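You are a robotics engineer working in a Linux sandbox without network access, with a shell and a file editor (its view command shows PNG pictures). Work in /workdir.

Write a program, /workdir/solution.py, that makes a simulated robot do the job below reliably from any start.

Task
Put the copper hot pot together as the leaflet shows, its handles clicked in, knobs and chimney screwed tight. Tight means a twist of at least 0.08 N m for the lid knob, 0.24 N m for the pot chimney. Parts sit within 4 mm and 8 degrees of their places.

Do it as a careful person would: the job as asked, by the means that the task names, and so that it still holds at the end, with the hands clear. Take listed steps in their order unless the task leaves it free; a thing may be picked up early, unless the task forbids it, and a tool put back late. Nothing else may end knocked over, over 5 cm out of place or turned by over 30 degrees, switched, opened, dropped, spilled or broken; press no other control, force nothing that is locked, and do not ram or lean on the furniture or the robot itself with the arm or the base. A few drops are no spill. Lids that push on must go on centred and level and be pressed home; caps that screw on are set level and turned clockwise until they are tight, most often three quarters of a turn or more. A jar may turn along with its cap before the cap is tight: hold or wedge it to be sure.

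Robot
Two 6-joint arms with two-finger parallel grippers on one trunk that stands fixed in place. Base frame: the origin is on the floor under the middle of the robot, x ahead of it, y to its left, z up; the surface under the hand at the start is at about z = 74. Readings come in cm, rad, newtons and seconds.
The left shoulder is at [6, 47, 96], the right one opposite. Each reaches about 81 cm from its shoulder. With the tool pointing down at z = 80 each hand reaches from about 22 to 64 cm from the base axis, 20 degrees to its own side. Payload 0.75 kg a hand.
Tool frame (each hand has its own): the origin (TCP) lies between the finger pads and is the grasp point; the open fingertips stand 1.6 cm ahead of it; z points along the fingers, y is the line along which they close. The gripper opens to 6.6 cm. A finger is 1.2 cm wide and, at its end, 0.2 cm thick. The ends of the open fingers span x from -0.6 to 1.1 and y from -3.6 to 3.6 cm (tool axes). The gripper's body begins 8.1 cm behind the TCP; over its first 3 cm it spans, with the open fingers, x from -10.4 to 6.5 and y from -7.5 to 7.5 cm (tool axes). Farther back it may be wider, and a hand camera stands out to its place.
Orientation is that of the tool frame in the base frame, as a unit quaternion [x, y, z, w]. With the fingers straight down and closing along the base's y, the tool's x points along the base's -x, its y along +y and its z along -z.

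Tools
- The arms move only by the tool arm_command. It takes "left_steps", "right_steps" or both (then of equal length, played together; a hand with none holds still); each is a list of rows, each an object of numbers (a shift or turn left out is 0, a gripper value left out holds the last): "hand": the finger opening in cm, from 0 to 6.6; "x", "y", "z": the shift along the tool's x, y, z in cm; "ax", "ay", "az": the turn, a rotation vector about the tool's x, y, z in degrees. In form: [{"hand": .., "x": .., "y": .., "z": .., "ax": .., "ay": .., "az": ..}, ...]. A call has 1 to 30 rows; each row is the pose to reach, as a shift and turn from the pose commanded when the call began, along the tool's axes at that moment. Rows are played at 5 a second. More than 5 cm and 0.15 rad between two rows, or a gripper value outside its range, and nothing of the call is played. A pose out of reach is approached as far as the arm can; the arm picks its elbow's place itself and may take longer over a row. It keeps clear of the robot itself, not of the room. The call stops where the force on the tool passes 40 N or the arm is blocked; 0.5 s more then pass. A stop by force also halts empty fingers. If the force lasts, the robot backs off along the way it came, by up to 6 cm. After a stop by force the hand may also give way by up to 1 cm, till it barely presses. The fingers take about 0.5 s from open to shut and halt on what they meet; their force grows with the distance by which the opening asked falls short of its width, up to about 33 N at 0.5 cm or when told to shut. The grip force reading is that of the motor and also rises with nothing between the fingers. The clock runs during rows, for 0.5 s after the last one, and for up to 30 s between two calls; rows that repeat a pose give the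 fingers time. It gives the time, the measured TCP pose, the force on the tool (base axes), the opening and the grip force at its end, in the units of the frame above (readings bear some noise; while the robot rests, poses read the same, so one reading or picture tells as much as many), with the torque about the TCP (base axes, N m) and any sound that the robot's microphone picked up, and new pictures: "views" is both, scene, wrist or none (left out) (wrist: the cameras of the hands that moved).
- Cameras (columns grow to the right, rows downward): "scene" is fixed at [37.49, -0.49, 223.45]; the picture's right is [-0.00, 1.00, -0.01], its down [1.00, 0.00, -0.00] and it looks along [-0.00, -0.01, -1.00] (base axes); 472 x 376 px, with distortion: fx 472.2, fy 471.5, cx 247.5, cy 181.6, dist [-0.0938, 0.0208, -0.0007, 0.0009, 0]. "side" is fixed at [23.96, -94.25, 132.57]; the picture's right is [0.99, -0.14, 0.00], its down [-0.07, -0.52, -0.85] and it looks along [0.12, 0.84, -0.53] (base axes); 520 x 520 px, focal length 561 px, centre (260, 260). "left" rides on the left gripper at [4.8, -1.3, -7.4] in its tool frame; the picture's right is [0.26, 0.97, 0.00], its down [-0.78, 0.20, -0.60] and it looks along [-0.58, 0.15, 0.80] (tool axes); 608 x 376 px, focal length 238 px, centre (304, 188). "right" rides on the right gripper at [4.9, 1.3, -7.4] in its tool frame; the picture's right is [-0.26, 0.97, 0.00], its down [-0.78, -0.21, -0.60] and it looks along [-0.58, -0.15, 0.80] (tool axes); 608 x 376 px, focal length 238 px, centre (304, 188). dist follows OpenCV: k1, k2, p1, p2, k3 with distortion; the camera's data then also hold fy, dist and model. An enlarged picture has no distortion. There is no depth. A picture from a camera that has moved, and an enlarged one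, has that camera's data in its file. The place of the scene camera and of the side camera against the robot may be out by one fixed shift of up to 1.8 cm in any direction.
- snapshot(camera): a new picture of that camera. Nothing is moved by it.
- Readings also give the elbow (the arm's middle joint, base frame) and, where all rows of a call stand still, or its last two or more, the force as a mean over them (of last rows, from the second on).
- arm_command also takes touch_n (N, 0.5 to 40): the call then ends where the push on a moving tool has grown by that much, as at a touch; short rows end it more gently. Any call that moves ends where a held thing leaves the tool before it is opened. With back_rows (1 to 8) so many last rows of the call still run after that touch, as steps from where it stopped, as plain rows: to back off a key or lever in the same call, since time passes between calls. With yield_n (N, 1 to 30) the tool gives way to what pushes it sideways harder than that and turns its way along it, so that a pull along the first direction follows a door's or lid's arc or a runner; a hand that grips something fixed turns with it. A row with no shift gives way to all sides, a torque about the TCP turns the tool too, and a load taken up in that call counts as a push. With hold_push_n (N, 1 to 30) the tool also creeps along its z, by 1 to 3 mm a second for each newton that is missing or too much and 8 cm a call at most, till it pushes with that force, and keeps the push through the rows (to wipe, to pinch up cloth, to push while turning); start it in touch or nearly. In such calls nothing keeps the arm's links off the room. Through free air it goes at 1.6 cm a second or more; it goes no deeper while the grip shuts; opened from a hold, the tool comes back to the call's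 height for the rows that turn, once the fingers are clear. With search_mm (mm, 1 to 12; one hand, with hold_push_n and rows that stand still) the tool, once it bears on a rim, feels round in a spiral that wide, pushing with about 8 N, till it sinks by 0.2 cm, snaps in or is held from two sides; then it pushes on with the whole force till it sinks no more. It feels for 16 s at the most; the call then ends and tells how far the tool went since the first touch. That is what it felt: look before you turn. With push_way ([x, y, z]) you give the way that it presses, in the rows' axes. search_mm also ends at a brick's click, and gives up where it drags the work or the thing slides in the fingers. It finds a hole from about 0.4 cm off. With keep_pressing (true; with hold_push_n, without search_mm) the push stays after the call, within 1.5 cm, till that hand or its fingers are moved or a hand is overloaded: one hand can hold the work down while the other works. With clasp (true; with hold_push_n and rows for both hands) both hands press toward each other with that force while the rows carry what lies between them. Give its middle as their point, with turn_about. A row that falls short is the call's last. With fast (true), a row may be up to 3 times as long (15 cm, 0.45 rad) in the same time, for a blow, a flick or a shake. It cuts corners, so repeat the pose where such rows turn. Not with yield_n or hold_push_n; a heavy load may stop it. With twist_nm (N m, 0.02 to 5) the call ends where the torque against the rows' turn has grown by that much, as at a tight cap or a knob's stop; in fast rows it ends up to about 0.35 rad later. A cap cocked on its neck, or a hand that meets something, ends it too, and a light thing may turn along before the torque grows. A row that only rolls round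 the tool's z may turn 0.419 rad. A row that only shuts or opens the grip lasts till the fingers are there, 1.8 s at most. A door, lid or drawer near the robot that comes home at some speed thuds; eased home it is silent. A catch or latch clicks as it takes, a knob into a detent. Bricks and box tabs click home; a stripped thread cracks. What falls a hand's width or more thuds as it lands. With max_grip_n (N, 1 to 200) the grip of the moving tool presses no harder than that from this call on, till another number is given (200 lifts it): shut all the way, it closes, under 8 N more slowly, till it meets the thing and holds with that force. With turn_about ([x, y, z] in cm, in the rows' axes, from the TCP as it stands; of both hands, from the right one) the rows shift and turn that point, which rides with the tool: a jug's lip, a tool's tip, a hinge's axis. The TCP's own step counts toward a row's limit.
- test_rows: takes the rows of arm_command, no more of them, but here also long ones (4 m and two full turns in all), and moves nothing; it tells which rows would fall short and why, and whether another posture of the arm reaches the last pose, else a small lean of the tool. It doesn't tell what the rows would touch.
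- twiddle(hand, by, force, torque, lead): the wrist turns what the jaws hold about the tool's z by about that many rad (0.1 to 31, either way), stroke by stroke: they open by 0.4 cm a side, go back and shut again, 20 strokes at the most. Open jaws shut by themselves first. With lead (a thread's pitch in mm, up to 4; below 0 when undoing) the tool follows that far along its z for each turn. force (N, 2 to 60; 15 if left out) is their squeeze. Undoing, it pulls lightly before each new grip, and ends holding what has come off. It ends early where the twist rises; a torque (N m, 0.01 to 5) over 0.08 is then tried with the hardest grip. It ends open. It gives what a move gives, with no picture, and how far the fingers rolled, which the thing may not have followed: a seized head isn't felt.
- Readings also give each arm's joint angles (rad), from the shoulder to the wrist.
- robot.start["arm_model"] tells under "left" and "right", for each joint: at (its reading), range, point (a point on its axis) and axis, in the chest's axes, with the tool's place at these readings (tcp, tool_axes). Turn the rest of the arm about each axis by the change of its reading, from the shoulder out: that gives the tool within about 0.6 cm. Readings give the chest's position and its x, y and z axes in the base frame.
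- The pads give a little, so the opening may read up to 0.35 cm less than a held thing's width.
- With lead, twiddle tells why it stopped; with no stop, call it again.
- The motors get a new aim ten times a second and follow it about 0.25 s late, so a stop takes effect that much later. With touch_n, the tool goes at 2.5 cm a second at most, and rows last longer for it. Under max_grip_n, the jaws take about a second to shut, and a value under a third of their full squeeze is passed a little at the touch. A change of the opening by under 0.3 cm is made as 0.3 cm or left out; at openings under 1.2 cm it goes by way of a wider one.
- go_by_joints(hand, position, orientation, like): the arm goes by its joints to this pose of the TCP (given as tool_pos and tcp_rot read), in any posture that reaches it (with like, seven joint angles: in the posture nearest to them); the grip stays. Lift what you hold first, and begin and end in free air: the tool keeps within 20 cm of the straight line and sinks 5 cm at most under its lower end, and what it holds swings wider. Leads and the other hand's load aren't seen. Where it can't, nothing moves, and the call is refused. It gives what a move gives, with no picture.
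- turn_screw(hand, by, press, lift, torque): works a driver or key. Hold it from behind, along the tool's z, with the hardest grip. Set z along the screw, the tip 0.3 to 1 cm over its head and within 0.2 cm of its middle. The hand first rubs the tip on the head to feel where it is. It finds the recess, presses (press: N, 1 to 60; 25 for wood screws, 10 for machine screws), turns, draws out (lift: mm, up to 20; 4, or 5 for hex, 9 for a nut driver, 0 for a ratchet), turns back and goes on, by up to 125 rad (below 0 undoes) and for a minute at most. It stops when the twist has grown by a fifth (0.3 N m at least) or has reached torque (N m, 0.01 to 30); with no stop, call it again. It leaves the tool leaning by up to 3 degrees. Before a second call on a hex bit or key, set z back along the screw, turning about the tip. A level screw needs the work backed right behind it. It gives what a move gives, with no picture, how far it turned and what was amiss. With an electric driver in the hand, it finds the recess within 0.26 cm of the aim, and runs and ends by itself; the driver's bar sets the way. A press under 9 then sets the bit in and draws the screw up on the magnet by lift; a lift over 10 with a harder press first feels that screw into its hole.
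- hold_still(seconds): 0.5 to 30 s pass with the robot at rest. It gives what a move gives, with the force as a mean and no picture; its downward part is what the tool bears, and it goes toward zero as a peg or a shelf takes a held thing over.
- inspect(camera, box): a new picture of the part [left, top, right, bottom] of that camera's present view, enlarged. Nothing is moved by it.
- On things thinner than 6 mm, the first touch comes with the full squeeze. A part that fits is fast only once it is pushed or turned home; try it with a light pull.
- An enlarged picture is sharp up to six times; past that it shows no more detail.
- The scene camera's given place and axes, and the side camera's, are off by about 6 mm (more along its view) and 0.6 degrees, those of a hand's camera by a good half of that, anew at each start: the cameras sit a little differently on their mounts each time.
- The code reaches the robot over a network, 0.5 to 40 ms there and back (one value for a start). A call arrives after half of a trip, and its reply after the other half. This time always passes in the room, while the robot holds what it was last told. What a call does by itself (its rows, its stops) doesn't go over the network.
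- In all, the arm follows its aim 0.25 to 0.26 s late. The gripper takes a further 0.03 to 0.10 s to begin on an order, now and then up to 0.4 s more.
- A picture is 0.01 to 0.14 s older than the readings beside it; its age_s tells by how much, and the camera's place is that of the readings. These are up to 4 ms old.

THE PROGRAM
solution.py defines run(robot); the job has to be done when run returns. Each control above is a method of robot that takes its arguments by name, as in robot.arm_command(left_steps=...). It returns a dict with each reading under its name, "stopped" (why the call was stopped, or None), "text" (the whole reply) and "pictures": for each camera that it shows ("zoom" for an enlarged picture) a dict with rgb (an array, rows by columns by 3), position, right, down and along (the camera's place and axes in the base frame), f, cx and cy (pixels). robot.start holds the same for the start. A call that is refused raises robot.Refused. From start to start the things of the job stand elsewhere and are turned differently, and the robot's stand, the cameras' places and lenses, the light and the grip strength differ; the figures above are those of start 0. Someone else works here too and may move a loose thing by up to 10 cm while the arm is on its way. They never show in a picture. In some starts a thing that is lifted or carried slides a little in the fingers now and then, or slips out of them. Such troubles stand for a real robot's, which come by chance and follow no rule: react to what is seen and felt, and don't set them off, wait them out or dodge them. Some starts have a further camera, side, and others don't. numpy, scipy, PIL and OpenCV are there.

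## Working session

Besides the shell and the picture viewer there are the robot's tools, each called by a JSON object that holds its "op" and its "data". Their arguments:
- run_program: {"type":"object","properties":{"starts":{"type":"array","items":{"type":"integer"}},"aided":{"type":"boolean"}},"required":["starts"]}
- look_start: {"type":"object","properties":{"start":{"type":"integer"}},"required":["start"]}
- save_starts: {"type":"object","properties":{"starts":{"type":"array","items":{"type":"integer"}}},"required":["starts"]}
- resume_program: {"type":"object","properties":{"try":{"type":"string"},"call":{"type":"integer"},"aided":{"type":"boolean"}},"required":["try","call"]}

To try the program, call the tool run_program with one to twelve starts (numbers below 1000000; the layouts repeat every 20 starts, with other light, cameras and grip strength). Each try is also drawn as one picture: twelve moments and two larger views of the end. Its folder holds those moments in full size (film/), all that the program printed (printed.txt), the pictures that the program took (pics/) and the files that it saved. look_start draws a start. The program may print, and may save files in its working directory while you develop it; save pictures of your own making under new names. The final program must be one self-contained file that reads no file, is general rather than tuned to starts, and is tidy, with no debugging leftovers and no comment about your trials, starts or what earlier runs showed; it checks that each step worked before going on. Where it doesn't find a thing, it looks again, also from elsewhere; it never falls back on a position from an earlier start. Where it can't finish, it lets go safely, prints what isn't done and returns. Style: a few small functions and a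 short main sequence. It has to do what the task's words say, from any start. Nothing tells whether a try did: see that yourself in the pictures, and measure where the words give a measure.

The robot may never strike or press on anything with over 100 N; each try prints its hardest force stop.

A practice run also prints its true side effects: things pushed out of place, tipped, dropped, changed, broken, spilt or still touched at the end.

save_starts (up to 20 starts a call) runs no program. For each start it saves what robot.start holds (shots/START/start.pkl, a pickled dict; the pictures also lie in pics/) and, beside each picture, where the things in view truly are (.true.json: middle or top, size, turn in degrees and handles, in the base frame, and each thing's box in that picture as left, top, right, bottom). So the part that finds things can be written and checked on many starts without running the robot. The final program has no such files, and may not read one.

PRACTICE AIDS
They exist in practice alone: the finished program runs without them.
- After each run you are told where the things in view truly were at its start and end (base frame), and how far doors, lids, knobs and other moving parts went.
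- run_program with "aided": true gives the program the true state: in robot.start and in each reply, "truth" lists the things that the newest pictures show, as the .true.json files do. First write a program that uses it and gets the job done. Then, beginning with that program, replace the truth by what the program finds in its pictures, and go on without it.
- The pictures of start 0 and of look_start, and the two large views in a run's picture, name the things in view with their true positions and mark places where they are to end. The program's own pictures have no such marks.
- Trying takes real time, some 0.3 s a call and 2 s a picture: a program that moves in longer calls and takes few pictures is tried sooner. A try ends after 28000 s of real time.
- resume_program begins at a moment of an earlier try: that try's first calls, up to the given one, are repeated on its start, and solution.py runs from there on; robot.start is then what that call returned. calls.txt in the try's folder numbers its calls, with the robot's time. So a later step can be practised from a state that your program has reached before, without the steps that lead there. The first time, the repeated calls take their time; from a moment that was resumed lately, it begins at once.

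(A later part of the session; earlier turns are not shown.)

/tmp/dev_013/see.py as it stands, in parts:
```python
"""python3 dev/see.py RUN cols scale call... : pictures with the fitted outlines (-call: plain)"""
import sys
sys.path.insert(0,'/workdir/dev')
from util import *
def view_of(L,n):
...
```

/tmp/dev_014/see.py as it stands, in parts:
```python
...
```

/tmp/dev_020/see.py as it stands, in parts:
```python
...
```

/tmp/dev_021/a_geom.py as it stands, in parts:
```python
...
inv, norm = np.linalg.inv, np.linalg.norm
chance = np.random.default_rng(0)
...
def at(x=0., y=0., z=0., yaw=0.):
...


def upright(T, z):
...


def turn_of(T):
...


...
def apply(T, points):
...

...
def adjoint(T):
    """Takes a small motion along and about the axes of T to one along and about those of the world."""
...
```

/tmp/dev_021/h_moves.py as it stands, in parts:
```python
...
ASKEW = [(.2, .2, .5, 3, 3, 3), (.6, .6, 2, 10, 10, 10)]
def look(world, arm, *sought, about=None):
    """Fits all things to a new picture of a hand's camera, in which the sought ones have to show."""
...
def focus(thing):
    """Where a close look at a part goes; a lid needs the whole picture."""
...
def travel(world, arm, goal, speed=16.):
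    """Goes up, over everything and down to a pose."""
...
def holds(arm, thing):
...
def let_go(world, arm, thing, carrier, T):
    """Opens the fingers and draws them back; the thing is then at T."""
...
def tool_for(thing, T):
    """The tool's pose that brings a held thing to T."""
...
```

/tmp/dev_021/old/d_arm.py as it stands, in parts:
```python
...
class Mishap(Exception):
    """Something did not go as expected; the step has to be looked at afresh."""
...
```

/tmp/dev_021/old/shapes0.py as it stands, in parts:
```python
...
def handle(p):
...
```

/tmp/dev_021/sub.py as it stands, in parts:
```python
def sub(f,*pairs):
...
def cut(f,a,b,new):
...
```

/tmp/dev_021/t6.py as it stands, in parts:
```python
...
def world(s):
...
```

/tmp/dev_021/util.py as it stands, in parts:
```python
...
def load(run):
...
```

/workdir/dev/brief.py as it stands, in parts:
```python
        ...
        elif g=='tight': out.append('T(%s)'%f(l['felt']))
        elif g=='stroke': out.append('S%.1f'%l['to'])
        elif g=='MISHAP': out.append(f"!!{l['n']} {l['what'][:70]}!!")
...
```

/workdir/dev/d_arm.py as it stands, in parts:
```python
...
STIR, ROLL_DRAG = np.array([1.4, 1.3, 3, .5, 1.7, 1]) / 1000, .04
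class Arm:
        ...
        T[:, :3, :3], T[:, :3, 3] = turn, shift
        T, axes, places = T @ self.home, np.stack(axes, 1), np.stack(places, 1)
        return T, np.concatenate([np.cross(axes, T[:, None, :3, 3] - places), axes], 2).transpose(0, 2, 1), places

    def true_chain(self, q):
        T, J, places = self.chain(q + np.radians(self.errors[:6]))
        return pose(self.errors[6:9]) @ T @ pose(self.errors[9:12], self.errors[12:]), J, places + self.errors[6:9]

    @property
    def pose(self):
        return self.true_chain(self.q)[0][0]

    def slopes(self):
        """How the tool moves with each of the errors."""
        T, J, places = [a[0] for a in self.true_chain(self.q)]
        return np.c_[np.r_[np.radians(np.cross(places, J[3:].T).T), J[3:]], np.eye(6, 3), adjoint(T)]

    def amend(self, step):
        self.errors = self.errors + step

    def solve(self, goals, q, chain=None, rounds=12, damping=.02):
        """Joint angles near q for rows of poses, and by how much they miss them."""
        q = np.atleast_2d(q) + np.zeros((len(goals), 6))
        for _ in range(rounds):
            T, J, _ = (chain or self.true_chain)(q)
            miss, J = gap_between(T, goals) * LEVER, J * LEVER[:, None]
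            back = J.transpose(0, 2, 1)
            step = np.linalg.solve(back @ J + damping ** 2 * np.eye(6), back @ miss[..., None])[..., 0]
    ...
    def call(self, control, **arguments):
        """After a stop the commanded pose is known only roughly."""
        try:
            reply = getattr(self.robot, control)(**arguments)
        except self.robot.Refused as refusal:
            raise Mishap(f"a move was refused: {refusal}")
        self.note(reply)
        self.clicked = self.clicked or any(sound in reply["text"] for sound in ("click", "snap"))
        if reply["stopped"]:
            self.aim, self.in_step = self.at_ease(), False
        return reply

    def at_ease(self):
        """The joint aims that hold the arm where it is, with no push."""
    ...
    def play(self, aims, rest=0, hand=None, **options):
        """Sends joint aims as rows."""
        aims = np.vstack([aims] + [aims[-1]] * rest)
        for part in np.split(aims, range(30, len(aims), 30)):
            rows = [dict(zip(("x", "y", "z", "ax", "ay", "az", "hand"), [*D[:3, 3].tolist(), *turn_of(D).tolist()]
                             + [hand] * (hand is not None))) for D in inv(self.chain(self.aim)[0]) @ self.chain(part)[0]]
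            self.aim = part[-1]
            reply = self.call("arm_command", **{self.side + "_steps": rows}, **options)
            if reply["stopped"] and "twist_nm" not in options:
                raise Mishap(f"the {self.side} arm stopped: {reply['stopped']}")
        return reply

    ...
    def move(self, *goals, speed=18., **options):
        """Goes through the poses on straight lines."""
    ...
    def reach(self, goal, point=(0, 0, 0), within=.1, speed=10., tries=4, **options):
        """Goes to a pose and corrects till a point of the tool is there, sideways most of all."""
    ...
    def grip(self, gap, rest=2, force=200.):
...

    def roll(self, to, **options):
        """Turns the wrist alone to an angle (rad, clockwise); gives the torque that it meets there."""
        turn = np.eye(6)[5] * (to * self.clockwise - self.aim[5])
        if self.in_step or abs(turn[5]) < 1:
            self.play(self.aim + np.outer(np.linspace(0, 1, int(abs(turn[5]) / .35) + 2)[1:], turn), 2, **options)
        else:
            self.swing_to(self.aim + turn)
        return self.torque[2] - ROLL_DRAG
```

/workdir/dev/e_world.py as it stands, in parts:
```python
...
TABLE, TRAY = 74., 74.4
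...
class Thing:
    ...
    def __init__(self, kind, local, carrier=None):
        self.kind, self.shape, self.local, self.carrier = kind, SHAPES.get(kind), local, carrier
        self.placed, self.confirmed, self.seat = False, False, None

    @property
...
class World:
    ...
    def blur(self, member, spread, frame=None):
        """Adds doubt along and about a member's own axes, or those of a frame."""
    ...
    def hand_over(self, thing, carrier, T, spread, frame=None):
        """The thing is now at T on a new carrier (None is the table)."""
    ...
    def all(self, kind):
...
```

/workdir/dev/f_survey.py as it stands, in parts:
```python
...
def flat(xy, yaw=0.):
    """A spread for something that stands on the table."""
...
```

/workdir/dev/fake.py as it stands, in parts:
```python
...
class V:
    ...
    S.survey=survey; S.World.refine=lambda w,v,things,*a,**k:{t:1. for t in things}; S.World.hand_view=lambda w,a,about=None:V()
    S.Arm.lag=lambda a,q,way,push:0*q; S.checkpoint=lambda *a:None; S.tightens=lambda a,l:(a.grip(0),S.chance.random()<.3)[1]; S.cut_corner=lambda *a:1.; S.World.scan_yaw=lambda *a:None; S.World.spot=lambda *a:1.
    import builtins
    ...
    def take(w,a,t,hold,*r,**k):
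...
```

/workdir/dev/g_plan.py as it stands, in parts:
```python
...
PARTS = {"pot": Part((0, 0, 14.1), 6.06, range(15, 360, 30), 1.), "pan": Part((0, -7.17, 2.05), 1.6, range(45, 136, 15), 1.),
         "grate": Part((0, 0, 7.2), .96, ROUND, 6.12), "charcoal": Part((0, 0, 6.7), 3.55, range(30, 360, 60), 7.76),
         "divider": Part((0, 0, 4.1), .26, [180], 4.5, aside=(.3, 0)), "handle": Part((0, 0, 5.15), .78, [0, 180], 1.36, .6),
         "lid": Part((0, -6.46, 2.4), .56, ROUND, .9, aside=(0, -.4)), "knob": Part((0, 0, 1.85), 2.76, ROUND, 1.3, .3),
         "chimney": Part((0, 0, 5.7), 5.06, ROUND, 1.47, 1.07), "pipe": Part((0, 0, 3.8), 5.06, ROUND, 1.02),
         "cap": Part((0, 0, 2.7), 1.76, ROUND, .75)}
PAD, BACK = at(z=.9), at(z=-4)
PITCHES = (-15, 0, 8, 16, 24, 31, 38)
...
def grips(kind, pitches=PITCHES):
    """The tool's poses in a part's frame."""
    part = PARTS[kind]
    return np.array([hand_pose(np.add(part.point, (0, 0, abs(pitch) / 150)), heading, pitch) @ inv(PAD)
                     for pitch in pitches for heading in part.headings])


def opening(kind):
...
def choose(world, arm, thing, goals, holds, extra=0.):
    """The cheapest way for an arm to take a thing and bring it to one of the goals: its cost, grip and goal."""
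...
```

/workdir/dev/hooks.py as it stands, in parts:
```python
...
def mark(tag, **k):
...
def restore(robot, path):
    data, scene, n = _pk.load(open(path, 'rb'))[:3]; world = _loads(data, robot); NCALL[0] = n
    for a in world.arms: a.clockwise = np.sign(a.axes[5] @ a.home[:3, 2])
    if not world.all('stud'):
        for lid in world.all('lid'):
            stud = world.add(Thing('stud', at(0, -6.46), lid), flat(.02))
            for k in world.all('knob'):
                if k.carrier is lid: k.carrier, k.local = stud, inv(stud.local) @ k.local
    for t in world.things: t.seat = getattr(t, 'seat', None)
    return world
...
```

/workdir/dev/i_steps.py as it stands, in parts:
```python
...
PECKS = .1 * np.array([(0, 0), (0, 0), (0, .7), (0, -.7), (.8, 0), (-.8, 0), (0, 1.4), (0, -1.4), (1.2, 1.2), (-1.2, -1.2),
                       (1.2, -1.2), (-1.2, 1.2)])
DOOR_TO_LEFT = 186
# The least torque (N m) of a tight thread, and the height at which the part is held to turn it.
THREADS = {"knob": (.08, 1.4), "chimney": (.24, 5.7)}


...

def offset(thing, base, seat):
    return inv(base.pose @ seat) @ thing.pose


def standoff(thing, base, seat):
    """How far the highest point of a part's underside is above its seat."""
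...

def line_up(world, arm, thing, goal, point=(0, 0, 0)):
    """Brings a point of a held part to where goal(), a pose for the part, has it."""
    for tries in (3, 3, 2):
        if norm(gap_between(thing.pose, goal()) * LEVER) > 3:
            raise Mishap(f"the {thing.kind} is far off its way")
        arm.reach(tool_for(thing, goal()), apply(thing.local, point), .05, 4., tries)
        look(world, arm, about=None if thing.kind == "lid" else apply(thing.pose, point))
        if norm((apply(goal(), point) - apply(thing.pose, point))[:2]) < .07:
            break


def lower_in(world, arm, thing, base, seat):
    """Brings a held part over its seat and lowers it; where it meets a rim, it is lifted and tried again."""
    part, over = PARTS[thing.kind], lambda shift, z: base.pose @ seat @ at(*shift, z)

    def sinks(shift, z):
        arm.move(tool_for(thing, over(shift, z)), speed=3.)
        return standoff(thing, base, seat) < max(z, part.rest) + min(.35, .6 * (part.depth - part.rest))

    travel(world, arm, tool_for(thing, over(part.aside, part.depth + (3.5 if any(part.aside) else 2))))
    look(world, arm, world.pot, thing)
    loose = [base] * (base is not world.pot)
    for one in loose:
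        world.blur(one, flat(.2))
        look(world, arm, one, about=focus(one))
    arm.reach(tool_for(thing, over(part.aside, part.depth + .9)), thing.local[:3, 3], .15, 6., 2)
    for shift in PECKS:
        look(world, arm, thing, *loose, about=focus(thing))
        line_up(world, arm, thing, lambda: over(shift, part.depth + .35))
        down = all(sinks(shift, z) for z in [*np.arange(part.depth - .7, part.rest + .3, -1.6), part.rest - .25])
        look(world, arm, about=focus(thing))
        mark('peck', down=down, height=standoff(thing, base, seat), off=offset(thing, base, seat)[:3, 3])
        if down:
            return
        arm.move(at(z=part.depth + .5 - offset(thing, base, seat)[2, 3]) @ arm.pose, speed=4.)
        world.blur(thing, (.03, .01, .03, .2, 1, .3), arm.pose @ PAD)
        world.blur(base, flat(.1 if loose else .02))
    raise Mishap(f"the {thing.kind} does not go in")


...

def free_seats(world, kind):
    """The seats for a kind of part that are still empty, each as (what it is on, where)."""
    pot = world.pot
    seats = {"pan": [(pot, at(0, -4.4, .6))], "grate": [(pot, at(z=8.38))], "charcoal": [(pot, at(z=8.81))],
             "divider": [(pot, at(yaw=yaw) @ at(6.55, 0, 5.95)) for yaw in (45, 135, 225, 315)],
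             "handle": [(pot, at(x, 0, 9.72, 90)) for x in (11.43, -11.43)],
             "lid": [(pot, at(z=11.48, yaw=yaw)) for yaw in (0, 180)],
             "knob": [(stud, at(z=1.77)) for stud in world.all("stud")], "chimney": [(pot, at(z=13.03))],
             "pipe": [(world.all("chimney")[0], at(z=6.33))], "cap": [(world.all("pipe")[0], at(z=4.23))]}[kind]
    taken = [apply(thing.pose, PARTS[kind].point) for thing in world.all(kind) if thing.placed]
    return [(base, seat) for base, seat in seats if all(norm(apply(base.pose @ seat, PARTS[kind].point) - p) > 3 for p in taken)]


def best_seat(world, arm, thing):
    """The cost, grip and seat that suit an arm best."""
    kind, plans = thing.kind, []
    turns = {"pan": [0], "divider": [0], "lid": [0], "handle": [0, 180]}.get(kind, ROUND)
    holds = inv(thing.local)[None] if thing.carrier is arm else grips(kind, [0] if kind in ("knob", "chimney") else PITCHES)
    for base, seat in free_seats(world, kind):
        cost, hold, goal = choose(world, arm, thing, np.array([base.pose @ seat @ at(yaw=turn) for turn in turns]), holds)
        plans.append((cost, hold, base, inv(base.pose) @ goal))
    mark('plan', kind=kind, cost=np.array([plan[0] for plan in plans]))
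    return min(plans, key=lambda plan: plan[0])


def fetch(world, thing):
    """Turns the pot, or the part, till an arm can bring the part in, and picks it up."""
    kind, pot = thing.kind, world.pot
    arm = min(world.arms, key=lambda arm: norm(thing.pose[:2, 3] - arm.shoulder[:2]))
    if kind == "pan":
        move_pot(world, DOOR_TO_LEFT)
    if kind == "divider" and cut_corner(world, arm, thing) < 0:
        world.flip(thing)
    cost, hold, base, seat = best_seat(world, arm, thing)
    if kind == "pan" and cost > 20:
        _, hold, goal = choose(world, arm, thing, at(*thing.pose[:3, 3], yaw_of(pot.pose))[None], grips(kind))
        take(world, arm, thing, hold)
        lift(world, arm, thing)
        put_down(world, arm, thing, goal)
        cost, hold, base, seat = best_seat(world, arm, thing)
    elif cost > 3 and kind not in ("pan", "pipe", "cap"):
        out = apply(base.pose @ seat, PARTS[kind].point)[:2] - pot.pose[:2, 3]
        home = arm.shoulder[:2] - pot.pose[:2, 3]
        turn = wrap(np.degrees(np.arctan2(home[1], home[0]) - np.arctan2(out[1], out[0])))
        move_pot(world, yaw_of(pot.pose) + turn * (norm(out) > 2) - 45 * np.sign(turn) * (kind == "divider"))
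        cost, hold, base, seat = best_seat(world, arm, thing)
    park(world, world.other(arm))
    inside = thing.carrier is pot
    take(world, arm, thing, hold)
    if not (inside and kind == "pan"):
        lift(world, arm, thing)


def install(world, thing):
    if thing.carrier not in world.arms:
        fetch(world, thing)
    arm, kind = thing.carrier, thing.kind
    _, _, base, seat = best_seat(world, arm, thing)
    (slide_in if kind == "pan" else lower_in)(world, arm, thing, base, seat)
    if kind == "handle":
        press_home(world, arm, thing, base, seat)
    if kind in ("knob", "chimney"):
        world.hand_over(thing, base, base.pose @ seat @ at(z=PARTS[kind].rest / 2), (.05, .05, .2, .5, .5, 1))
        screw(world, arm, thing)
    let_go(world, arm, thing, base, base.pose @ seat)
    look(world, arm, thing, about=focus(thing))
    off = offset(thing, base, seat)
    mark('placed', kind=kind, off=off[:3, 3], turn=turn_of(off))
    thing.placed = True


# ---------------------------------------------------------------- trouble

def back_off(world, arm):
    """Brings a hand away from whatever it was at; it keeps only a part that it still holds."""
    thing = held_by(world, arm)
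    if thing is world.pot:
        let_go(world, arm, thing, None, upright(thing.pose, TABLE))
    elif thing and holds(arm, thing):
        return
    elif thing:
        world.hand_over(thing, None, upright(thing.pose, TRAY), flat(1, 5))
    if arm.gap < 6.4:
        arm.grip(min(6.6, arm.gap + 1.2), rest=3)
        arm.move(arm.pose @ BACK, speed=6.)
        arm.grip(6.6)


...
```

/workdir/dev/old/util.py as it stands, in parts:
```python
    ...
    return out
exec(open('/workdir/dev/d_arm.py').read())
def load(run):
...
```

```bash
cd /workdir; python3 dev/brief.py 022_start4; python3 /tmp/l1.py 022_start4 785 850 chimney | cut -c1-150
```

```text
022_start4 
 k13@765 t1093 peck+(1.02) T(0.00 -0.02) S2.8 T(-0.02 -0.01) S2.8 T(-0.01 0.08 0.04) S2.8 T(0.03 0.06 0.05) S2.8 moved@830 chimney -0.3 0.6 -0.3 -0.2 -0.2 1.2 T(0.01 -0.01) S1.8 !!840 the chimney is not where it should be!! again pot 0.50 by -2.1 0.8 yaw11 moved@850 chimney 0.2 -0.4 -0.2 -0.4 0.8 3.3 !!854 the right arm stopped: stopped in row 6 (right hand): the held thing l!! again pot 0.40 by 0.1 -0.1 again chimney 0.20 by 8.9 -4.3 !!861 the chimney is not to be found!!
786 line_u/reach [31.11 -5.38 95.28] q6 1.10 Tz 0.04 g5.13 32N | chim 31.1 -5.1 z88.9 y-98 t1 
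788 <genex/sinks [31.14 -5.4  94.39] q6 1.10 Tz 0.00 g5.10 32N | chim 31.1 -5.1 z88.1 y-98 t0 
790 screw/grip [31.13 -5.37 94.18] q6 1.10 Tz 0.00 g6.12 0N | chim 31.1 -5.1 z88.1 y-98 t0 
791 screw/roll [31.05 -5.41 93.85] q6 -2.80 Tz -0.05 g6.12 0N | chim 31.1 -5.1 z88.1 y-98 t0 
793 screw/reach [31.22 -5.27 94.75] q6 -2.81 Tz -0.02 g6.12 0N | chim 31.1 -5.1 z88.1 y-98 t0 
794 tighte/grip [31.3  -5.32 94.77] q6 -2.81 Tz -0.01 g4.97 33N | chim 31.1 -5.1 z88.1 y-98 t0 
795 tighte/roll [31.31 -5.31 94.77] q6 -2.78 Tz 0.04 g4.97 33N | chim 31.2 -5.1 z88.2 y-99 t0 
796 tighte/roll [31.3  -5.34 94.85] q6 -2.75 Tz 0.02 g4.97 33N | chim 31.1 -5.1 z88.2 y-101 t0 
797 screw/grip [31.31 -5.33 94.87] q6 -2.74 Tz 0.06 g4.99 17N | chim 31.2 -5.1 z88.2 y-101 t0 
798 screw/roll [31.33 -5.29 94.95] q6 2.79 Tz 0.05 g4.99 17N | chim 31.2 -5.1 z88.2 y-58 t1 
799 screw/grip [31.37 -5.25 94.95] q6 2.79 Tz 0.00 g6.09 0N | chim 31.1 -5.1 z88.1 y-58 t0 
800 screw/roll [31.4  -5.26 95.01] q6 -2.80 Tz -0.04 g6.09 0N | chim 31.1 -5.1 z88.1 y-58 t0 
802 screw/reach [31.24 -5.25 94.72] q6 -2.80 Tz 0.06 g6.09 0N | chim 31.1 -5.1 z88.1 y-58 t0 
803 tighte/grip [31.25 -5.28 94.74] q6 -2.80 Tz 0.03 g5.04 33N | chim 31.1 -5.1 z88.2 y-58 t0 
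804 tighte/roll [31.24 -5.28 94.76] q6 -2.77 Tz 0.02 g5.04 33N | chim 31.1 -5.1 z88.2 y-60 t0 
805 tighte/roll [31.23 -5.31 94.76] q6 -2.73 Tz 0.03 g5.04 33N | chim 31.1 -5.1 z88.2 y-62 t0 
806 screw/grip [31.23 -5.31 94.78] q6 -2.73 Tz 0.03 g5.06 18N | chim 31.1 -5.1 z88.2 y-62 t0 
807 screw/roll [31.17 -5.37 94.92] q6 2.80 Tz 0.01 g5.06 17N | chim 31.1 -5.2 z88.2 y-19 t1 
808 screw/grip [31.16 -5.32 94.95] q6 2.80 Tz 0.02 g6.05 0N | chim 31.1 -5.1 z88.1 y-19 t0 
809 screw/roll [31.06 -5.27 95.07] q6 -2.80 Tz -0.02 g6.05 0N | chim 31.1 -5.1 z88.1 y-19 t0 
811 screw/reach [31.24 -5.32 94.68] q6 -2.81 Tz 0.06 g6.05 0N | chim 31.1 -5.1 z88.1 y-19 t0 
812 tighte/grip [31.3  -5.37 94.59] q6 -2.81 Tz 0.01 g5.15 33N | chim 31.1 -5.1 z88.1 y-19 t0 
813 tighte/roll [31.29 -5.38 94.59] q6 -2.78 Tz 0.03 g5.15 33N | chim 31.1 -5.1 z88.1 y-21 t0 
814 tighte/roll [31.3  -5.37 94.58] q6 -2.75 Tz 0.12 g5.15 33N | chim 31.1 -5.1 z88.1 y-23 t0 
815 tighte/roll [31.31 -5.37 94.58] q6 -2.72 Tz 0.08 g5.15 33N | chim 31.1 -5.1 z88.1 y-25 t0 
816 screw/grip [31.31 -5.37 94.58] q6 -2.71 Tz 0.06 g5.17 18N | chim 31.1 -5.1 z88.1 y-25 t0 
817 screw/roll [31.27 -5.3  94.34] q6 2.79 Tz 0.06 g5.17 17N | chim 31.1 -5.1 z87.9 y22 t0 
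818 screw/grip [31.31 -5.33 94.33] q6 2.79 Tz 0.02 g6.07 0N | chim 31.1 -5.1 z87.9 y22 t0 
819 screw/roll [31.3  -5.48 94.22] q6 -2.80 Tz -0.03 g6.07 0N | chim 31.1 -5.1 z87.9 y22 t0 
821 screw/reach [31.27 -5.22 94.66] q6 -2.80 Tz 0.01 g6.07 0N | chim 31.1 -5.1 z87.9 y22 t0 
822 tighte/grip [31.38 -5.27 94.65] q6 -2.80 Tz 0.04 g4.95 33N | chim 31.1 -5.1 z87.9 y22 t0 
823 tighte/roll [31.39 -5.27 94.65] q6 -2.76 Tz 0.07 g4.95 33N | chim 31.1 -5.1 z87.9 y20 t0 
824 tighte/roll [31.39 -5.27 94.65] q6 -2.73 Tz 0.10 g4.95 32N | chim 31.1 -5.1 z87.9 y18 t0 
825 tighte/roll [31.39 -5.27 94.66] q6 -2.70 Tz 0.09 g4.95 33N | chim 31.1 -5.1 z87.9 y17 t0 
826 screw/grip [31.4  -5.27 94.65] q6 -2.70 Tz 0.03 g4.97 18N | chim 31.1 -5.1 z87.9 y17 t0 
827 screw/roll [30.97 -4.72 94.46] q6 2.79 Tz 0.10 g4.97 17N | chim 30.8 -4.5 z87.6 y65 t0 
828 screw/grip [31.11 -4.98 94.46] q6 2.80 Tz -0.01 g6.07 0N | chim 30.8 -4.5 z87.6 y65 t0 
829 screw/roll [31.21 -5.01 94.42] q6 -2.80 Tz -0.05 g6.07 0N | chim 30.8 -4.5 z87.6 y65 t0 
831 screw/reach [31.02 -4.73 94.09] q6 -2.79 Tz 0.02 g6.07 0N | chim 30.8 -4.5 z87.6 y65 t0 
832 screw/reach [30.96 -4.77 94.21] q6 -2.79 Tz 0.02 g6.07 0N | chim 30.8 -4.5 z87.6 y65 t0 
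833 tighte/grip [30.99 -4.78 94.23] q6 -2.79 Tz 0.03 g5.08 33N | chim 30.8 -4.5 z87.6 y64 t0 
834 tighte/roll [30.98 -4.78 94.23] q6 -2.76 Tz 0.05 g5.08 33N | chim 30.8 -4.5 z87.6 y63 t0 
835 tighte/roll [30.98 -4.78 94.23] q6 -2.73 Tz 0.03 g5.08 33N | chim 30.8 -4.5 z87.6 y61 t0 
836 screw/grip [30.99 -4.78 94.23] q6 -2.72 Tz 0.08 g5.13 17N | chim 30.8 -4.5 z87.6 y61 t0 
837 screw/roll [30.3  -4.2  94.37] q6 1.84 Tz -0.46 g4.82 15N | chim 30.8 -4.6 z87.4 y155 t0 stopped in row 15 (right hand): the torque grew by
838 screw/grip [30.28 -4.2  94.36] q6 1.84 Tz -0.02 g6.09 0N | chim 30.8 -4.6 z87.4 y155 t0 
841 back_o/grip [29.35 -4.47 95.33] q6 -2.75 Tz -0.26 g6.60 0N | chim 33.8 -4.7 z87.5 y175 t2 
842 recove/back_o [29.73 -4.45 99.26] q6 -2.75 Tz -0.07 g6.60 0N | chim 33.5 -5.1 z87.4 y175 t0 
843 back_o/grip [29.74 -4.44 99.31] q6 -2.75 Tz -0.02 g6.60 0N | chim 33.5 -5.1 z87.4 y175 t0 
844 park/travel [ 10.45 -27.38 105.11] q6 -0.21 Tz 0.00 g6.60 0N | chim 33.5 -5.1 z87.4 y175 t0 
846 take/travel [33.18 -5.07 99.01] q6 0.59 Tz 0.05 g6.60 0N | chim 33.5 -5.1 z87.4 y175 t0 
847 take/travel [33.09 -4.95 98.02] q6 0.60 Tz 0.04 g6.60 0N | chim 33.5 -5.1 z87.4 y175 t0 
849 take/reach [33.29 -5.12 96.55] q6 0.59 Tz 0.01 g6.60 0N | chim 33.5 -5.1 z87.4 y175 t0 
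```

```bash
cd /workdir; python3 /tmp/l1.py 022_start4 816 842 "hot pot" | cut -c1-150 | grep -v tighte; python3 - <<'E'
import pickle
L=pickle.load(open('/workdir/runs/022_start4/log.pkl','rb'))
for l in L:
    if l['n'] in(817,827,837,839) and l['name'] in('arm_command','go_by_joints'):
        r=l['reply']; print(l['n'],r['t'],r['right_tool_pos'],r['right_ft_force'],r['right_torque'],r['right_joint angles'],r['stopped'])
E
python3 dev/see.py 4 .8 022_start4 820 830 840 848
```

```text
816 screw/grip [31.31 -5.37 94.58] q6 -2.71 Tz 0.06 g5.17 18N | hot  31.1 -5.1 z74.0 y-154 t0 
817 screw/roll [31.27 -5.3  94.34] q6 2.79 Tz 0.06 g5.17 17N | hot  31.1 -5.1 z74.0 y-154 t0 
818 screw/grip [31.31 -5.33 94.33] q6 2.79 Tz 0.02 g6.07 0N | hot  31.1 -5.1 z74.0 y-154 t0 
819 screw/roll [31.3  -5.48 94.22] q6 -2.80 Tz -0.03 g6.07 0N | hot  31.1 -5.1 z74.0 y-154 t0 
821 screw/reach [31.27 -5.22 94.66] q6 -2.80 Tz 0.01 g6.07 0N | hot  31.1 -5.1 z74.0 y-154 t0 
826 screw/grip [31.4  -5.27 94.65] q6 -2.70 Tz 0.03 g4.97 18N | hot  31.1 -5.1 z74.0 y-154 t0 
827 screw/roll [30.97 -4.72 94.46] q6 2.79 Tz 0.10 g4.97 17N | hot  30.8 -4.5 z74.0 y-159 t0 
828 screw/grip [31.11 -4.98 94.46] q6 2.80 Tz -0.01 g6.07 0N | hot  30.8 -4.5 z74.0 y-159 t0 
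829 screw/roll [31.21 -5.01 94.42] q6 -2.80 Tz -0.05 g6.07 0N | hot  30.8 -4.5 z74.0 y-159 t0 
831 screw/reach [31.02 -4.73 94.09] q6 -2.79 Tz 0.02 g6.07 0N | hot  30.8 -4.5 z74.0 y-159 t0 
832 screw/reach [30.96 -4.77 94.21] q6 -2.79 Tz 0.02 g6.07 0N | hot  30.8 -4.5 z74.0 y-159 t0 
836 screw/grip [30.99 -4.78 94.23] q6 -2.72 Tz 0.08 g5.13 17N | hot  30.8 -4.5 z74.0 y-159 t0 
837 screw/roll [30.3  -4.2  94.37] q6 1.84 Tz -0.46 g4.82 15N | hot  30.8 -4.6 z74.0 y-159 t0 stopped in row 15 (right hand): the torque grew by
838 screw/grip [30.28 -4.2  94.36] q6 1.84 Tz -0.02 g6.09 0N | hot  30.8 -4.6 z74.0 y-159 t0 
841 back_o/grip [29.35 -4.47 95.33] q6 -2.75 Tz -0.26 g6.60 0N | hot  33.6 -4.9 z73.8 y-142 t2 
842 recove/back_o [29.73 -4.45 99.26] q6 -2.75 Tz -0.07 g6.60 0N | hot  33.5 -5.1 z74.0 y-141 t0 
817 1180.0 [31.27, -5.3, 94.34] [-1.4, -1.5, 3.2] [0.01, -0.15, 0.06] [0.998, 0.499, 0.0, 1.248, 0.066, 1.415, 2.787] None
827 1198.2 [30.97, -4.72, 94.46] [-2.1, 1.4, -0.5] [0.03, -0.24, 0.1] [1.007, 0.513, 0.0, 1.22, 0.077, 1.431, 2.787] None
837 1216.3 [30.3, -4.2, 94.37] [-2.7, 4.2, -0.2] [0.31, -0.38, -0.46] [1.016, 0.517, 0.0, 1.216, 0.094, 1.429, 1.836] stopped in row 15 (right hand): the torque grew by the amount asked; the commanded pose is now the measured one
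839 1222.8 [29.78, -4.37, 95.35] [-10.8, -12.7, 5.3] [-0.42, -0.01, -0.38] [1.021, 0.497, 0.0, 1.216, 0.101, 1.45, -2.77] None
```

View /workdir/pics/m.png

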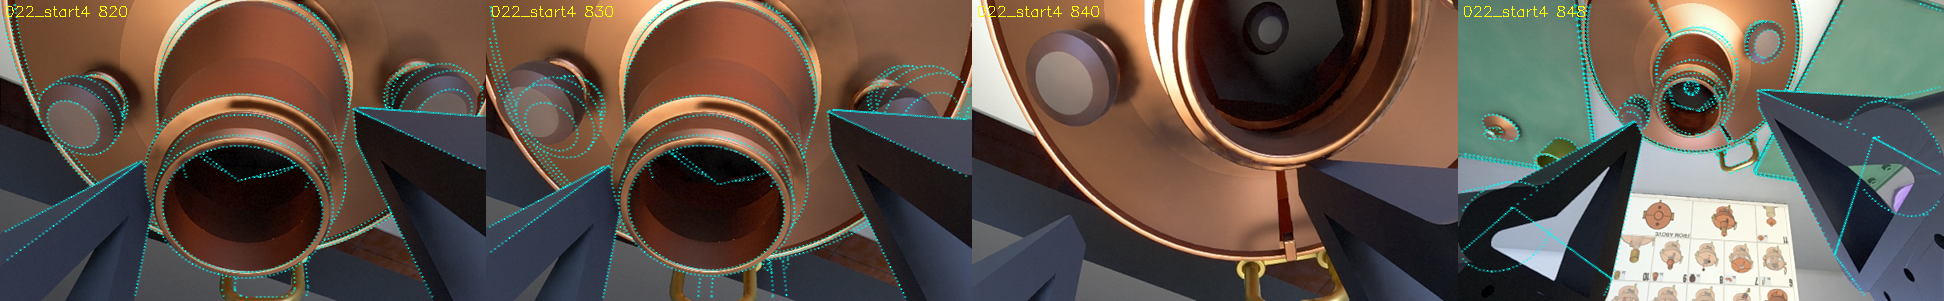

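```bash
cd /workdir/dev
python3 - <<'E'
from sub import *
sub('d_arm.py','''            if reply["stopped"] and "twist_nm" not in options:
''','''            if reply["stopped"]:
''')
cut('d_arm.py','    def roll(self',None,'''    def roll(self, by):
        """Turns the wrist alone (rad, clockwise); gives the torque that it then meets."""
        self.play(self.aim + np.outer(np.linspace(0, by, int(abs(by) / .35) + 2)[1:], np.eye(6)[5] * self.clockwise))
        return self.torque[2] - ROLL_DRAG

    @property
    def rolled(self):
        return self.aim[5] * self.clockwise
''')
sub('e_world.py','''        self.placed, self.confirmed, self.seat = False, False, None
''','''        self.placed, self.confirmed, self.base, self.seat = False, False, None, None
''','''    def slopes(self):
        return adjoint(self.pose)
''','''    @property
    def goal(self):
        """Where a part is to end: at its seat on its base."""
        return self.base.pose @ self.seat

    @property
    def offset(self):
        return inv(self.goal) @ self.pose

    def slopes(self):
        return adjoint(self.pose)
''')
sub('hooks.py',"t.seat = getattr(t, 'seat', None)","t.seat, t.base = getattr(t, 'seat', None), getattr(t, 'base', None)")
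sub('g_plan.py','ROUND, 1.47, 1.07)','ROUND, 1.1, .7)')
cut('i_steps.py','def offset(','def line_up','''def standoff(thing):
    """How far the highest point of a part's underside is above its seat."""
    points = thing.shape.points
    return apply(thing.offset, points[points[:, 2] < .01])[:, 2].max()


def entered(thing, z=0.):
    """Whether a part is in its seat, down to a height or to where it comes to rest."""
    part = PARTS[thing.kind]
    return (thing.base is not None and norm(thing.offset[:2, 3]) < .6
            and standoff(thing) < max(z, part.rest) + min(.35, .6 * (part.depth - part.rest)))


''')
cut('i_steps.py','def lower_in(','def free_seats','''def lower_in(world, arm, thing):
    """Brings a held part over its seat and lowers it; where it meets a rim, it is lifted and tried again."""
    part, over = PARTS[thing.kind], lambda shift, z: thing.goal @ at(*shift, z)
    loose = [thing.base] * (thing.base is not world.pot)

    def sinks(shift, z):
        arm.move(tool_for(thing, over(shift, z)), speed=3.)
        return entered(thing, z)

    travel(world, arm, tool_for(thing, over(part.aside, part.depth + (3.5 if any(part.aside) else 2))))
    look(world, arm, world.pot, thing)
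    for base in loose:
        world.blur(base, flat(.2))
        look(world, arm, base, about=focus(base))
    arm.reach(tool_for(thing, over(part.aside, part.depth + .9)), thing.local[:3, 3], .15, 6., 2)
    for shift in PECKS:
        look(world, arm, thing, *loose, about=focus(thing))
        line_up(world, arm, thing, lambda: over(shift, part.depth + .35))
        down = all(sinks(shift, z) for z in [*np.arange(part.depth - .7, part.rest + .3, -1.6), part.rest - .25])
        look(world, arm, about=focus(thing))
        mark('peck', down=down, height=standoff(thing), off=thing.offset[:3, 3])
        if down:
            return
        arm.move(at(z=part.depth + .5 - thing.offset[2, 3]) @ arm.pose, speed=4.)
        world.blur(thing, (.03, .01, .03, .2, 1, .3), arm.pose @ PAD)
        world.blur(thing.base, flat(.1 if loose else .02))
    raise Mishap(f"the {thing.kind} does not go in")


def slide_in(world, arm, pan):
    """Slides the ash pan in. It barely fits between its rails, so it enters rolled, with one edge between them;
    that edge is laid against its rail, and then the other one comes down. Its nose is down so that its handle
    clears the tray's rim."""
    pot, corner, door = world.pot, at(2.2, 8), lambda: apply(pot.pose, (0, -7, 1.5))

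    def before(back, rise, side=0., roll=0.):
        dip = pose(turn=(-min(3.5, .6 * back + .5), 0, 0)) @ pose(turn=(0, roll, 0))
        return pan.goal @ at(side, -back, rise) @ corner @ dip @ inv(corner)

    def advances(back, *way):
        arm.move(tool_for(pan, before(back, *way)), speed=2.5)
        world.blur(pan, (.03, .01, .03, .1, .5, .7), arm.pose @ PAD)
        world.blur(pot, flat(.05, .4))
        if back > 5:
            look(world, arm, pot, pan, about=door())
        mark('slid', off=pan.offset[:3, 3], corner=apply(pan.offset, (2.2, 8, 0)), turn=turn_of(pan.offset))
        return -pan.offset[1, 3] < max(back, 0) + .4

    if norm(pan.offset[:3, 3] * (8, 1, 4)) > 11:
        travel(world, arm, tool_for(pan, before(17, 2.5)))
        look(world, arm, pot, pan)
        arm.reach(tool_for(pan, before(12.6, 1, -.3, 9)), within=.15, speed=5., tries=2)
        look(world, arm, pot, pan, about=door())
    for side, roll in ((-.3, 9), (-.3, 9), (-.4, 10), (-.2, 8), (-.3, 11), (-.3, 7.5)):
        arm.move(tool_for(pan, before(10.4, .3, side, roll)), speed=3.)
        line_up(world, arm, pan, lambda: before(10.2, .1, side, roll), corner[:3, 3])
        steps = [(8.8, 0, side, roll), (7.8, -.05, side, roll), (7.8, -.1, .3, roll), (7.6, -.15, .3, -1), (5.5, 0), (3, 0), (1, 0), (-.35, 0)]
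        if all(advances(*step) for step in steps):
            return
    raise Mishap("the pan does not go in")


def press_home(arm, handle):
    """Presses a handle down, harder and harder, till it clicks."""
    for force in (6, 12, 18, 24, 30):
        if not arm.clicked:
            arm.move(tool_for(handle, handle.goal), speed=2., rest=3, push=(0, 0, -force))
            mark('press', force=force, off=handle.offset[:3, 3], clicked=arm.clicked)
    if not arm.clicked and standoff(handle) > .25:
        raise Mishap("the handle does not click in")


def tightens(arm, least):
    """Turns a gripped part by short steps till the wrist is at its end, or it takes well over the least torque."""
    felt = [0]
    while arm.rolled < 2.6:
        felt.append(arm.roll(.04 if felt[-1] > least else .25))
        if felt[-2] > least and felt[-1] > least + .04:
            mark('tight', felt=np.array(felt[-4:]))
            return True
    mark('stroke', to=max(felt))
    return False


def screw(world, arm, thing):
    """Runs a part down its thread, stroke by stroke, with a light push."""
    part, (least, height) = PARTS[thing.kind], THREADS[thing.kind]
    world.hand_over(thing, thing.base, thing.goal @ at(z=np.clip(thing.offset[2, 3], 0, part.rest)), flat(.05, 1))
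    for _ in range(8):
        arm.play(arm.at_ease()[None], 1)
        arm.grip(opening(thing.kind), rest=3)
        arm.roll(-2.8 - arm.rolled)
        world.blur(world.pot, flat(.05, .5))
        world.blur(thing.base, flat(.05))
        world.blur(thing, (0, 0, part.rest / 3, 0, 0, 0))
        look(world, arm, thing, about=focus(thing))
        drift = apply(thing.pose, (0, 0, height)) - apply(arm.pose, PAD[:3, 3])
        if norm(drift * (1, 1, .5)) > .15:
            arm.reach(pose(drift) @ arm.pose, speed=3., within=.15, tries=3)
        arm.grip(0, rest=5, force=22.)
        if not holds(arm, thing):
            raise Mishap(f"the fingers miss the {thing.kind}")
        arm.move(at(z=-.4 * part.rest) @ arm.pose, speed=2., push=(0, 0, -2))
        if tightens(arm, least):
            return
    raise Mishap(f"the {thing.kind} does not get tight")


''')
sub('i_steps.py','[(pot, at(z=13.03))]','[(pot, at(z=13.4))]')
cut('i_steps.py','def install(','# ---------------------------------------------------------------- trouble','''def install(world, thing):
    """Brings a part to its seat and home, from whatever state it is in."""
    kind, arm = thing.kind, nearest_arm(world, thing)
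    if not entered(thing):
        if thing.carrier is not arm:
            fetch(world, arm, thing)
        _, _, thing.base, thing.seat = best_seat(world, arm, thing)
        (slide_in if kind == "pan" else lower_in)(world, arm, thing)
    elif thing.carrier is not arm:
        take(world, arm, thing, choose(world, arm, thing, thing.pose[None], grips(kind))[1])
    if kind == "handle":
        press_home(arm, thing)
    if kind in THREADS:
        screw(world, arm, thing)
    let_go(world, arm, thing, thing.base, thing.goal)
    look(world, arm, thing, about=focus(thing))
    mark('placed', kind=kind, off=thing.offset[:3, 3], turn=turn_of(thing.offset))
    if not entered(thing):
        raise Mishap(f"the {kind} does not sit right")
    thing.placed = True


''')
sub('i_steps.py','''def fetch(world, thing):
    """Turns the pot, or the part, till an arm can bring the part in, and picks it up."""
    kind, pot = thing.kind, world.pot
    arm = min(world.arms, key=lambda arm: norm(thing.pose[:2, 3] - arm.shoulder[:2]))
''','''def nearest_arm(world, thing):
    return min(world.arms, key=lambda arm: norm(thing.pose[:2, 3] - arm.shoulder[:2]) * (thing.carrier is not arm))


def fetch(world, arm, thing):
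    """Turns the pot, or the part, till an arm can bring the part in, and picks it up."""
    kind, pot = thing.kind, world.pot
''','''grips(kind, [0] if kind in ("knob", "chimney") else PITCHES)''','grips(kind)',
'''    elif thing:
        world.hand_over(thing, None, upright(thing.pose, TRAY), flat(1, 5))
''','''    elif thing and thing.base and norm(thing.offset[:3, 3] * (1, 1, .3)) < 1.5:
        world.hand_over(thing, thing.base, thing.goal @ at(z=PARTS[thing.kind].rest), ASKEW[0])
    elif thing:
        world.hand_over(thing, None, upright(thing.pose, TRAY), flat(1, 5))
''')
sub('g_plan.py','''    """The tool's poses in a part's frame."""
    part = PARTS[kind]
''','''    """The tool's poses in a part's frame."""
    part, pitches = PARTS[kind], [0] if kind in THREADS else pitches
''','''PAD, BACK =''','''# The least torque (N m) of a tight thread, and the height at which the part is held to turn it.
THREADS = {"knob": (.08, 1.4), "chimney": (.24, 5.7)}
PAD, BACK =''')
sub('i_steps.py','''# The least torque (N m) of a tight thread, and the height at which the part is held to turn it.
THREADS = {"knob": (.08, 1.4), "chimney": (.24, 5.7)}
''','')
sub('brief.py',"'S%.1f'%l['to']","'S%.2f'%l['to']")
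sub('fake.py',"S.tightens=lambda a,l:(a.grip(0),S.chance.random()<.3)[1]","S.tightens=lambda a,l:(a.roll(5.4),S.chance.random()<.3)[1]")
E
cd ..; bash dev/b.sh; timeout 900 python3 dev/fake.py 0 2>&1 | tail -5
```

```text
0 r:pot/8 l:pan/31 r:gra/0 r:cha/0 r:div/0 r:div/0 r:div/0 r:pot/0 r:div/0 l:han/8 r:pot/0 l:han/0 l:lid/24 r:pot/0 l:lid/8 l:kno/0 r:pot/0 l:kno/0 r:chi/0 r:pip/0 r:cap/0 t 746 calls 466 cpu 17
```

{"op": "resume_program", "data": {"try": "021_start4", "call": 764, "aided": true}}

```text
start 4: the program ran to its end; ended at 1315 s after 198 calls; force stops 0; side effects: none; picture: runs/023_start4/film.png
truly, at the start (base frame, cm): copper hot pot middle [44.5, -3.0, 81.2], turned -90.0 degrees; ash pan middle [27.1, 22.7, 76.0], turned -13.0 degrees; fire grate middle [34.3, -26.3, 78.5], turned -94.0 degrees; charcoal stick middle [33.7, -35.3, 78.1], turned -94.0 degrees; broth divider middle [30.9, -47.2, 76.9], turned -94.0 degrees; broth divider middle [34.8, -47.5, 76.9], turned -94.0 degrees; broth divider middle [38.8, -47.8, 76.9], turned -94.0 degrees; broth divider middle [42.8, -48.0, 76.9], turned -94.0 degrees; half lid middle [37.1, 23.5, 75.9], turned -92.0 degrees; half lid middle [49.9, 23.0, 75.9], turned -92.0 degrees; draught pipe middle [55.6, -28.7, 76.9], turned -94.0 degrees; damper cap middle [52.0, -38.5, 76.1], turned -94.0 degrees; loop handle middle [42.4, 40.3, 77.3], turned -92.0 degrees; loop handle middle [51.4, 40.0, 77.3], turned -92.0 degrees; lid knob middle [27.4, 41.0, 75.7], turned -92.0 degrees; lid knob middle [33.4, 40.7, 75.7], turned -92.0 degrees
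truly, at the end (base frame, cm): copper hot pot middle [31.1, -5.1, 81.2], turned -154.0 degrees; fire grate middle [31.2, -5.0, 86.6], turned -78.0 degrees; charcoal stick middle [31.1, -5.0, 86.7], turned -79.0 degrees; half lid middle [28.9, -0.5, 87.0], turned -155.0 degrees; half lid middle [33.4, -9.5, 87.0], turned 27.0 degrees; draught pipe middle [31.2, -5.0, 96.3], turned -95.0 degrees; damper cap middle [31.3, -5.0, 99.8], turned -96.0 degrees; loop handle middle [20.9, -10.1, 86.5], turned 26.0 degrees; loop handle middle [41.4, -0.1, 86.5], turned -154.0 degrees; lid knob middle [34.0, -10.7, 88.8], turned 4.0 degrees; lid knob middle [28.3, 0.7, 88.5], turned -98.0 degrees; pot chimney middle [31.1, -5.1, 91.1], turned 85.0 degrees; green draining tray middle [39.9, 27.9, 74.7], turned -92.0 degrees
```

```bash
cd /workdir; python3 dev/brief.py 023_start4; python3 /tmp/l1.py 023_start4 785 905 chimney | cut -c1-150 | awk '!/tighte/ || NR%7==0' | head -50
```

```text
023_start4 
 k13@765 t1093 peck+(0.64) S0.08 S0.11 T(0.02 0.20 0.45 0.45) chimney 0.2 0.0 -0.7 /1d 
 k14@883 t1218 peck+(-0.02) pipe 0.9 1.3 -0.2 /0d 
 k15@923 t1267 peck+(0.11) cap 0.8 0.2 0.2 /0d
785 line_u/reach [31.3  -5.46 95.42] q6 1.09 Tz 0.05 g5.13 33N | chim 31.2 -5.2 z89.0 y-97 t0 
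786 line_u/reach [31.25 -5.45 95.26] q6 1.09 Tz 0.02 g5.13 33N | chim 31.2 -5.1 z88.8 y-97 t0 
787 line_u/reach [31.26 -5.47 95.3 ] q6 1.09 Tz -0.01 g5.13 33N | chim 31.1 -5.2 z88.9 y-97 t0 
789 line_u/reach [31.23 -5.35 95.32] q6 1.10 Tz 0.01 g5.13 33N | chim 31.1 -5.1 z88.9 y-97 t0 
790 line_u/reach [31.22 -5.36 95.31] q6 1.10 Tz 0.06 g5.13 33N | chim 31.1 -5.1 z88.9 y-97 t0 
791 line_u/reach [31.2  -5.39 95.29] q6 1.10 Tz 0.02 g5.13 34N | chim 31.1 -5.1 z88.9 y-97 t0 
793 <genex/sinks [31.24 -5.39 94.51] q6 1.10 Tz -0.04 g5.13 33N | chim 31.1 -5.1 z88.1 y-97 t0 
795 instal/screw [31.22 -5.39 94.52] q6 1.10 Tz -0.01 g5.13 32N | chim 31.1 -5.1 z88.1 y-97 t0 
796 screw/grip [31.29 -5.31 94.5 ] q6 1.10 Tz 0.00 g6.60 0N | chim 31.1 -5.1 z88.1 y-97 t0 
797 screw/roll [31.3  -5.34 94.53] q6 -2.79 Tz 0.01 g6.60 0N | chim 31.1 -5.1 z88.1 y-97 t0 
799 screw/grip [31.28 -5.35 94.52] q6 -2.81 Tz -0.03 g5.02 20N | chim 31.1 -5.1 z88.1 y-97 t0 
800 instal/screw [31.31 -5.35 94.51] q6 -2.81 Tz -0.01 g5.02 20N | chim 31.1 -5.1 z88.1 y-97 t0 
802 tighte/roll [31.33 -5.41 94.49] q6 -2.33 Tz 0.07 g5.02 20N | chim 31.1 -5.1 z88.1 y-124 t0 
809 tighte/roll [31.23 -5.5  94.38] q6 -0.57 Tz 0.03 g5.02 19N | chim 31.1 -5.1 z88.0 y136 t0 
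816 tighte/roll [31.13 -5.36 94.26] q6 1.17 Tz 0.07 g5.02 20N | chim 31.1 -5.1 z87.9 y36 t0 
823 instal/screw [31.19 -5.29 94.19] q6 2.68 Tz -0.01 g5.02 20N | chim 31.1 -5.1 z87.9 y-50 t0 
824 screw/grip [31.21 -5.27 94.21] q6 2.67 Tz -0.02 g6.60 0N | chim 31.1 -5.1 z87.9 y-50 t0 
825 screw/roll [31.28 -5.24 94.21] q6 -2.79 Tz -0.02 g6.60 0N | chim 31.1 -5.1 z87.9 y-50 t0 
827 screw/reach [31.18 -5.41 94.34] q6 -2.80 Tz 0.07 g6.60 0N | chim 31.1 -5.1 z87.9 y-50 t0 
828 screw/grip [31.17 -5.43 94.35] q6 -2.80 Tz -0.01 g5.17 20N | chim 31.1 -5.1 z87.9 y-50 t0 
829 instal/screw [31.2  -5.42 94.34] q6 -2.80 Tz 0.01 g5.17 20N | chim 31.1 -5.1 z87.9 y-50 t0 
831 tighte/roll [31.19 -5.41 94.31] q6 -2.32 Tz 0.08 g5.17 19N | chim 31.1 -5.1 z87.8 y-77 t0 
838 tighte/roll [31.24 -5.39 94.15] q6 -0.57 Tz 0.10 g5.17 21N | chim 31.1 -5.1 z87.8 y-177 t0 
845 tighte/roll [31.26 -5.42 94.01] q6 1.18 Tz 0.02 g5.17 20N | chim 31.1 -5.1 z87.7 y83 t0 
852 instal/screw [31.23 -5.43 93.89] q6 2.68 Tz -0.09 g5.17 21N | chim 31.1 -5.1 z87.6 y-3 t0 
853 screw/grip [31.26 -5.4  93.88] q6 2.67 Tz -0.02 g6.58 0N | chim 31.1 -5.1 z87.6 y-3 t0 
854 screw/roll [31.33 -5.39 93.97] q6 -2.80 Tz -0.04 g6.58 0N | chim 31.1 -5.1 z87.6 y-3 t0 
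856 screw/grip [31.3  -5.35 93.98] q6 -2.80 Tz -0.02 g5.02 19N | chim 31.1 -5.1 z87.6 y-3 t0 
857 instal/screw [31.33 -5.34 93.96] q6 -2.80 Tz 0.03 g5.02 20N | chim 31.1 -5.1 z87.6 y-3 t0 
860 tighte/roll [31.39 -5.4  93.89] q6 -2.07 Tz 0.08 g5.02 20N | chim 31.1 -5.1 z87.6 y-45 t0 
867 tighte/roll [31.25 -5.47 93.7 ] q6 -0.32 Tz 0.07 g5.04 19N | chim 31.1 -5.1 z87.5 y-146 t0 
874 tighte/roll [31.21 -5.38 93.64] q6 1.43 Tz 0.06 g5.04 20N | chim 31.1 -5.1 z87.4 y114 t0 
878 instal/let_go [31.22 -5.34 93.56] q6 1.94 Tz -0.10 g5.04 20N | chim 31.1 -5.1 z87.4 y85 t0 
879 let_go/grip [31.26 -5.28 93.56] q6 1.93 Tz -0.02 g6.05 0N | chim 31.1 -5.1 z87.4 y85 t0 
880 instal/let_go [31.42 -5.41 97.49] q6 1.93 Tz -0.03 g6.05 0N | chim 31.1 -5.1 z87.4 y85 t0 
881 let_go/grip [31.41 -5.41 97.58] q6 1.93 Tz -0.01 g6.60 0N | chim 31.1 -5.1 z87.4 y85 t0 
884 take/travel [31.43 -5.41 98.89] q6 1.93 Tz 0.02 g6.60 0N | chim 31.1 -5.1 z87.4 y85 t0 
885 take/travel [ 55.63 -29.34  83.49] q6 -1.08 Tz 0.02 g6.60 0N | chim 31.1 -5.1 z87.4 y85 t0 
887 take/reach [ 55.83 -29.17  81.26] q6 -1.07 Tz 0.07 g6.60 0N | chim 31.1 -5.1 z87.4 y85 t0 
888 take/reach [ 55.84 -29.18  81.24] q6 -1.07 Tz -0.01 g6.60 0N | chim 31.1 -5.1 z87.4 y85 t0 
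890 take/reach [ 55.84 -29.2   81.27] q6 -1.06 Tz 0.01 g6.60 0N | chim 31.1 -5.1 z87.4 y85 t0 
891 take/reach [ 55.83 -29.21  81.29] q6 -1.06 Tz 0.04 g6.60 0N | chim 31.1 -5.1 z87.4 y85 t0 
892 take/reach [ 55.92 -29.01  78.99] q6 -1.07 Tz 0.05 g6.60 0N | chim 31.1 -5.1 z87.4 y85 t0 
893 take/reach [ 55.82 -28.92  78.88] q6 -1.06 Tz 0.03 g6.60 0N | chim 31.1 -5.1 z87.4 y85 t0 
894 take/reach [ 55.82 -28.92  78.91] q6 -1.06 Tz -0.04 g6.60 0N | chim 31.1 -5.1 z87.4 y85 t0 
895 take/grip [ 55.84 -28.98  78.94] q6 -1.06 Tz -0.03 g4.91 33N | chim 31.1 -5.1 z87.4 y85 t0 
896 fetch/lift [ 55.91 -28.84  81.51] q6 -1.06 Tz -0.06 g4.91 33N | chim 31.1 -5.1 z87.4 y85 t0 
898 lower_/travel [ 56.12 -28.7   84.85] q6 -1.05 Tz -0.05 g4.91 33N | chim 31.1 -5.1 z87.4 y85 t0 
899 lower_/travel [ 31.2   -5.45 101.41] q6 -0.25 Tz 0.00 g4.88 32N | chim 31.1 -5.1 z87.4 y85 t0 
902 lower_/reach [31.25 -5.44 99.97] q6 -0.25 Tz 0.03 g4.88 32N | chim 31.1 -5.1 z87.4 y85 t0 
```

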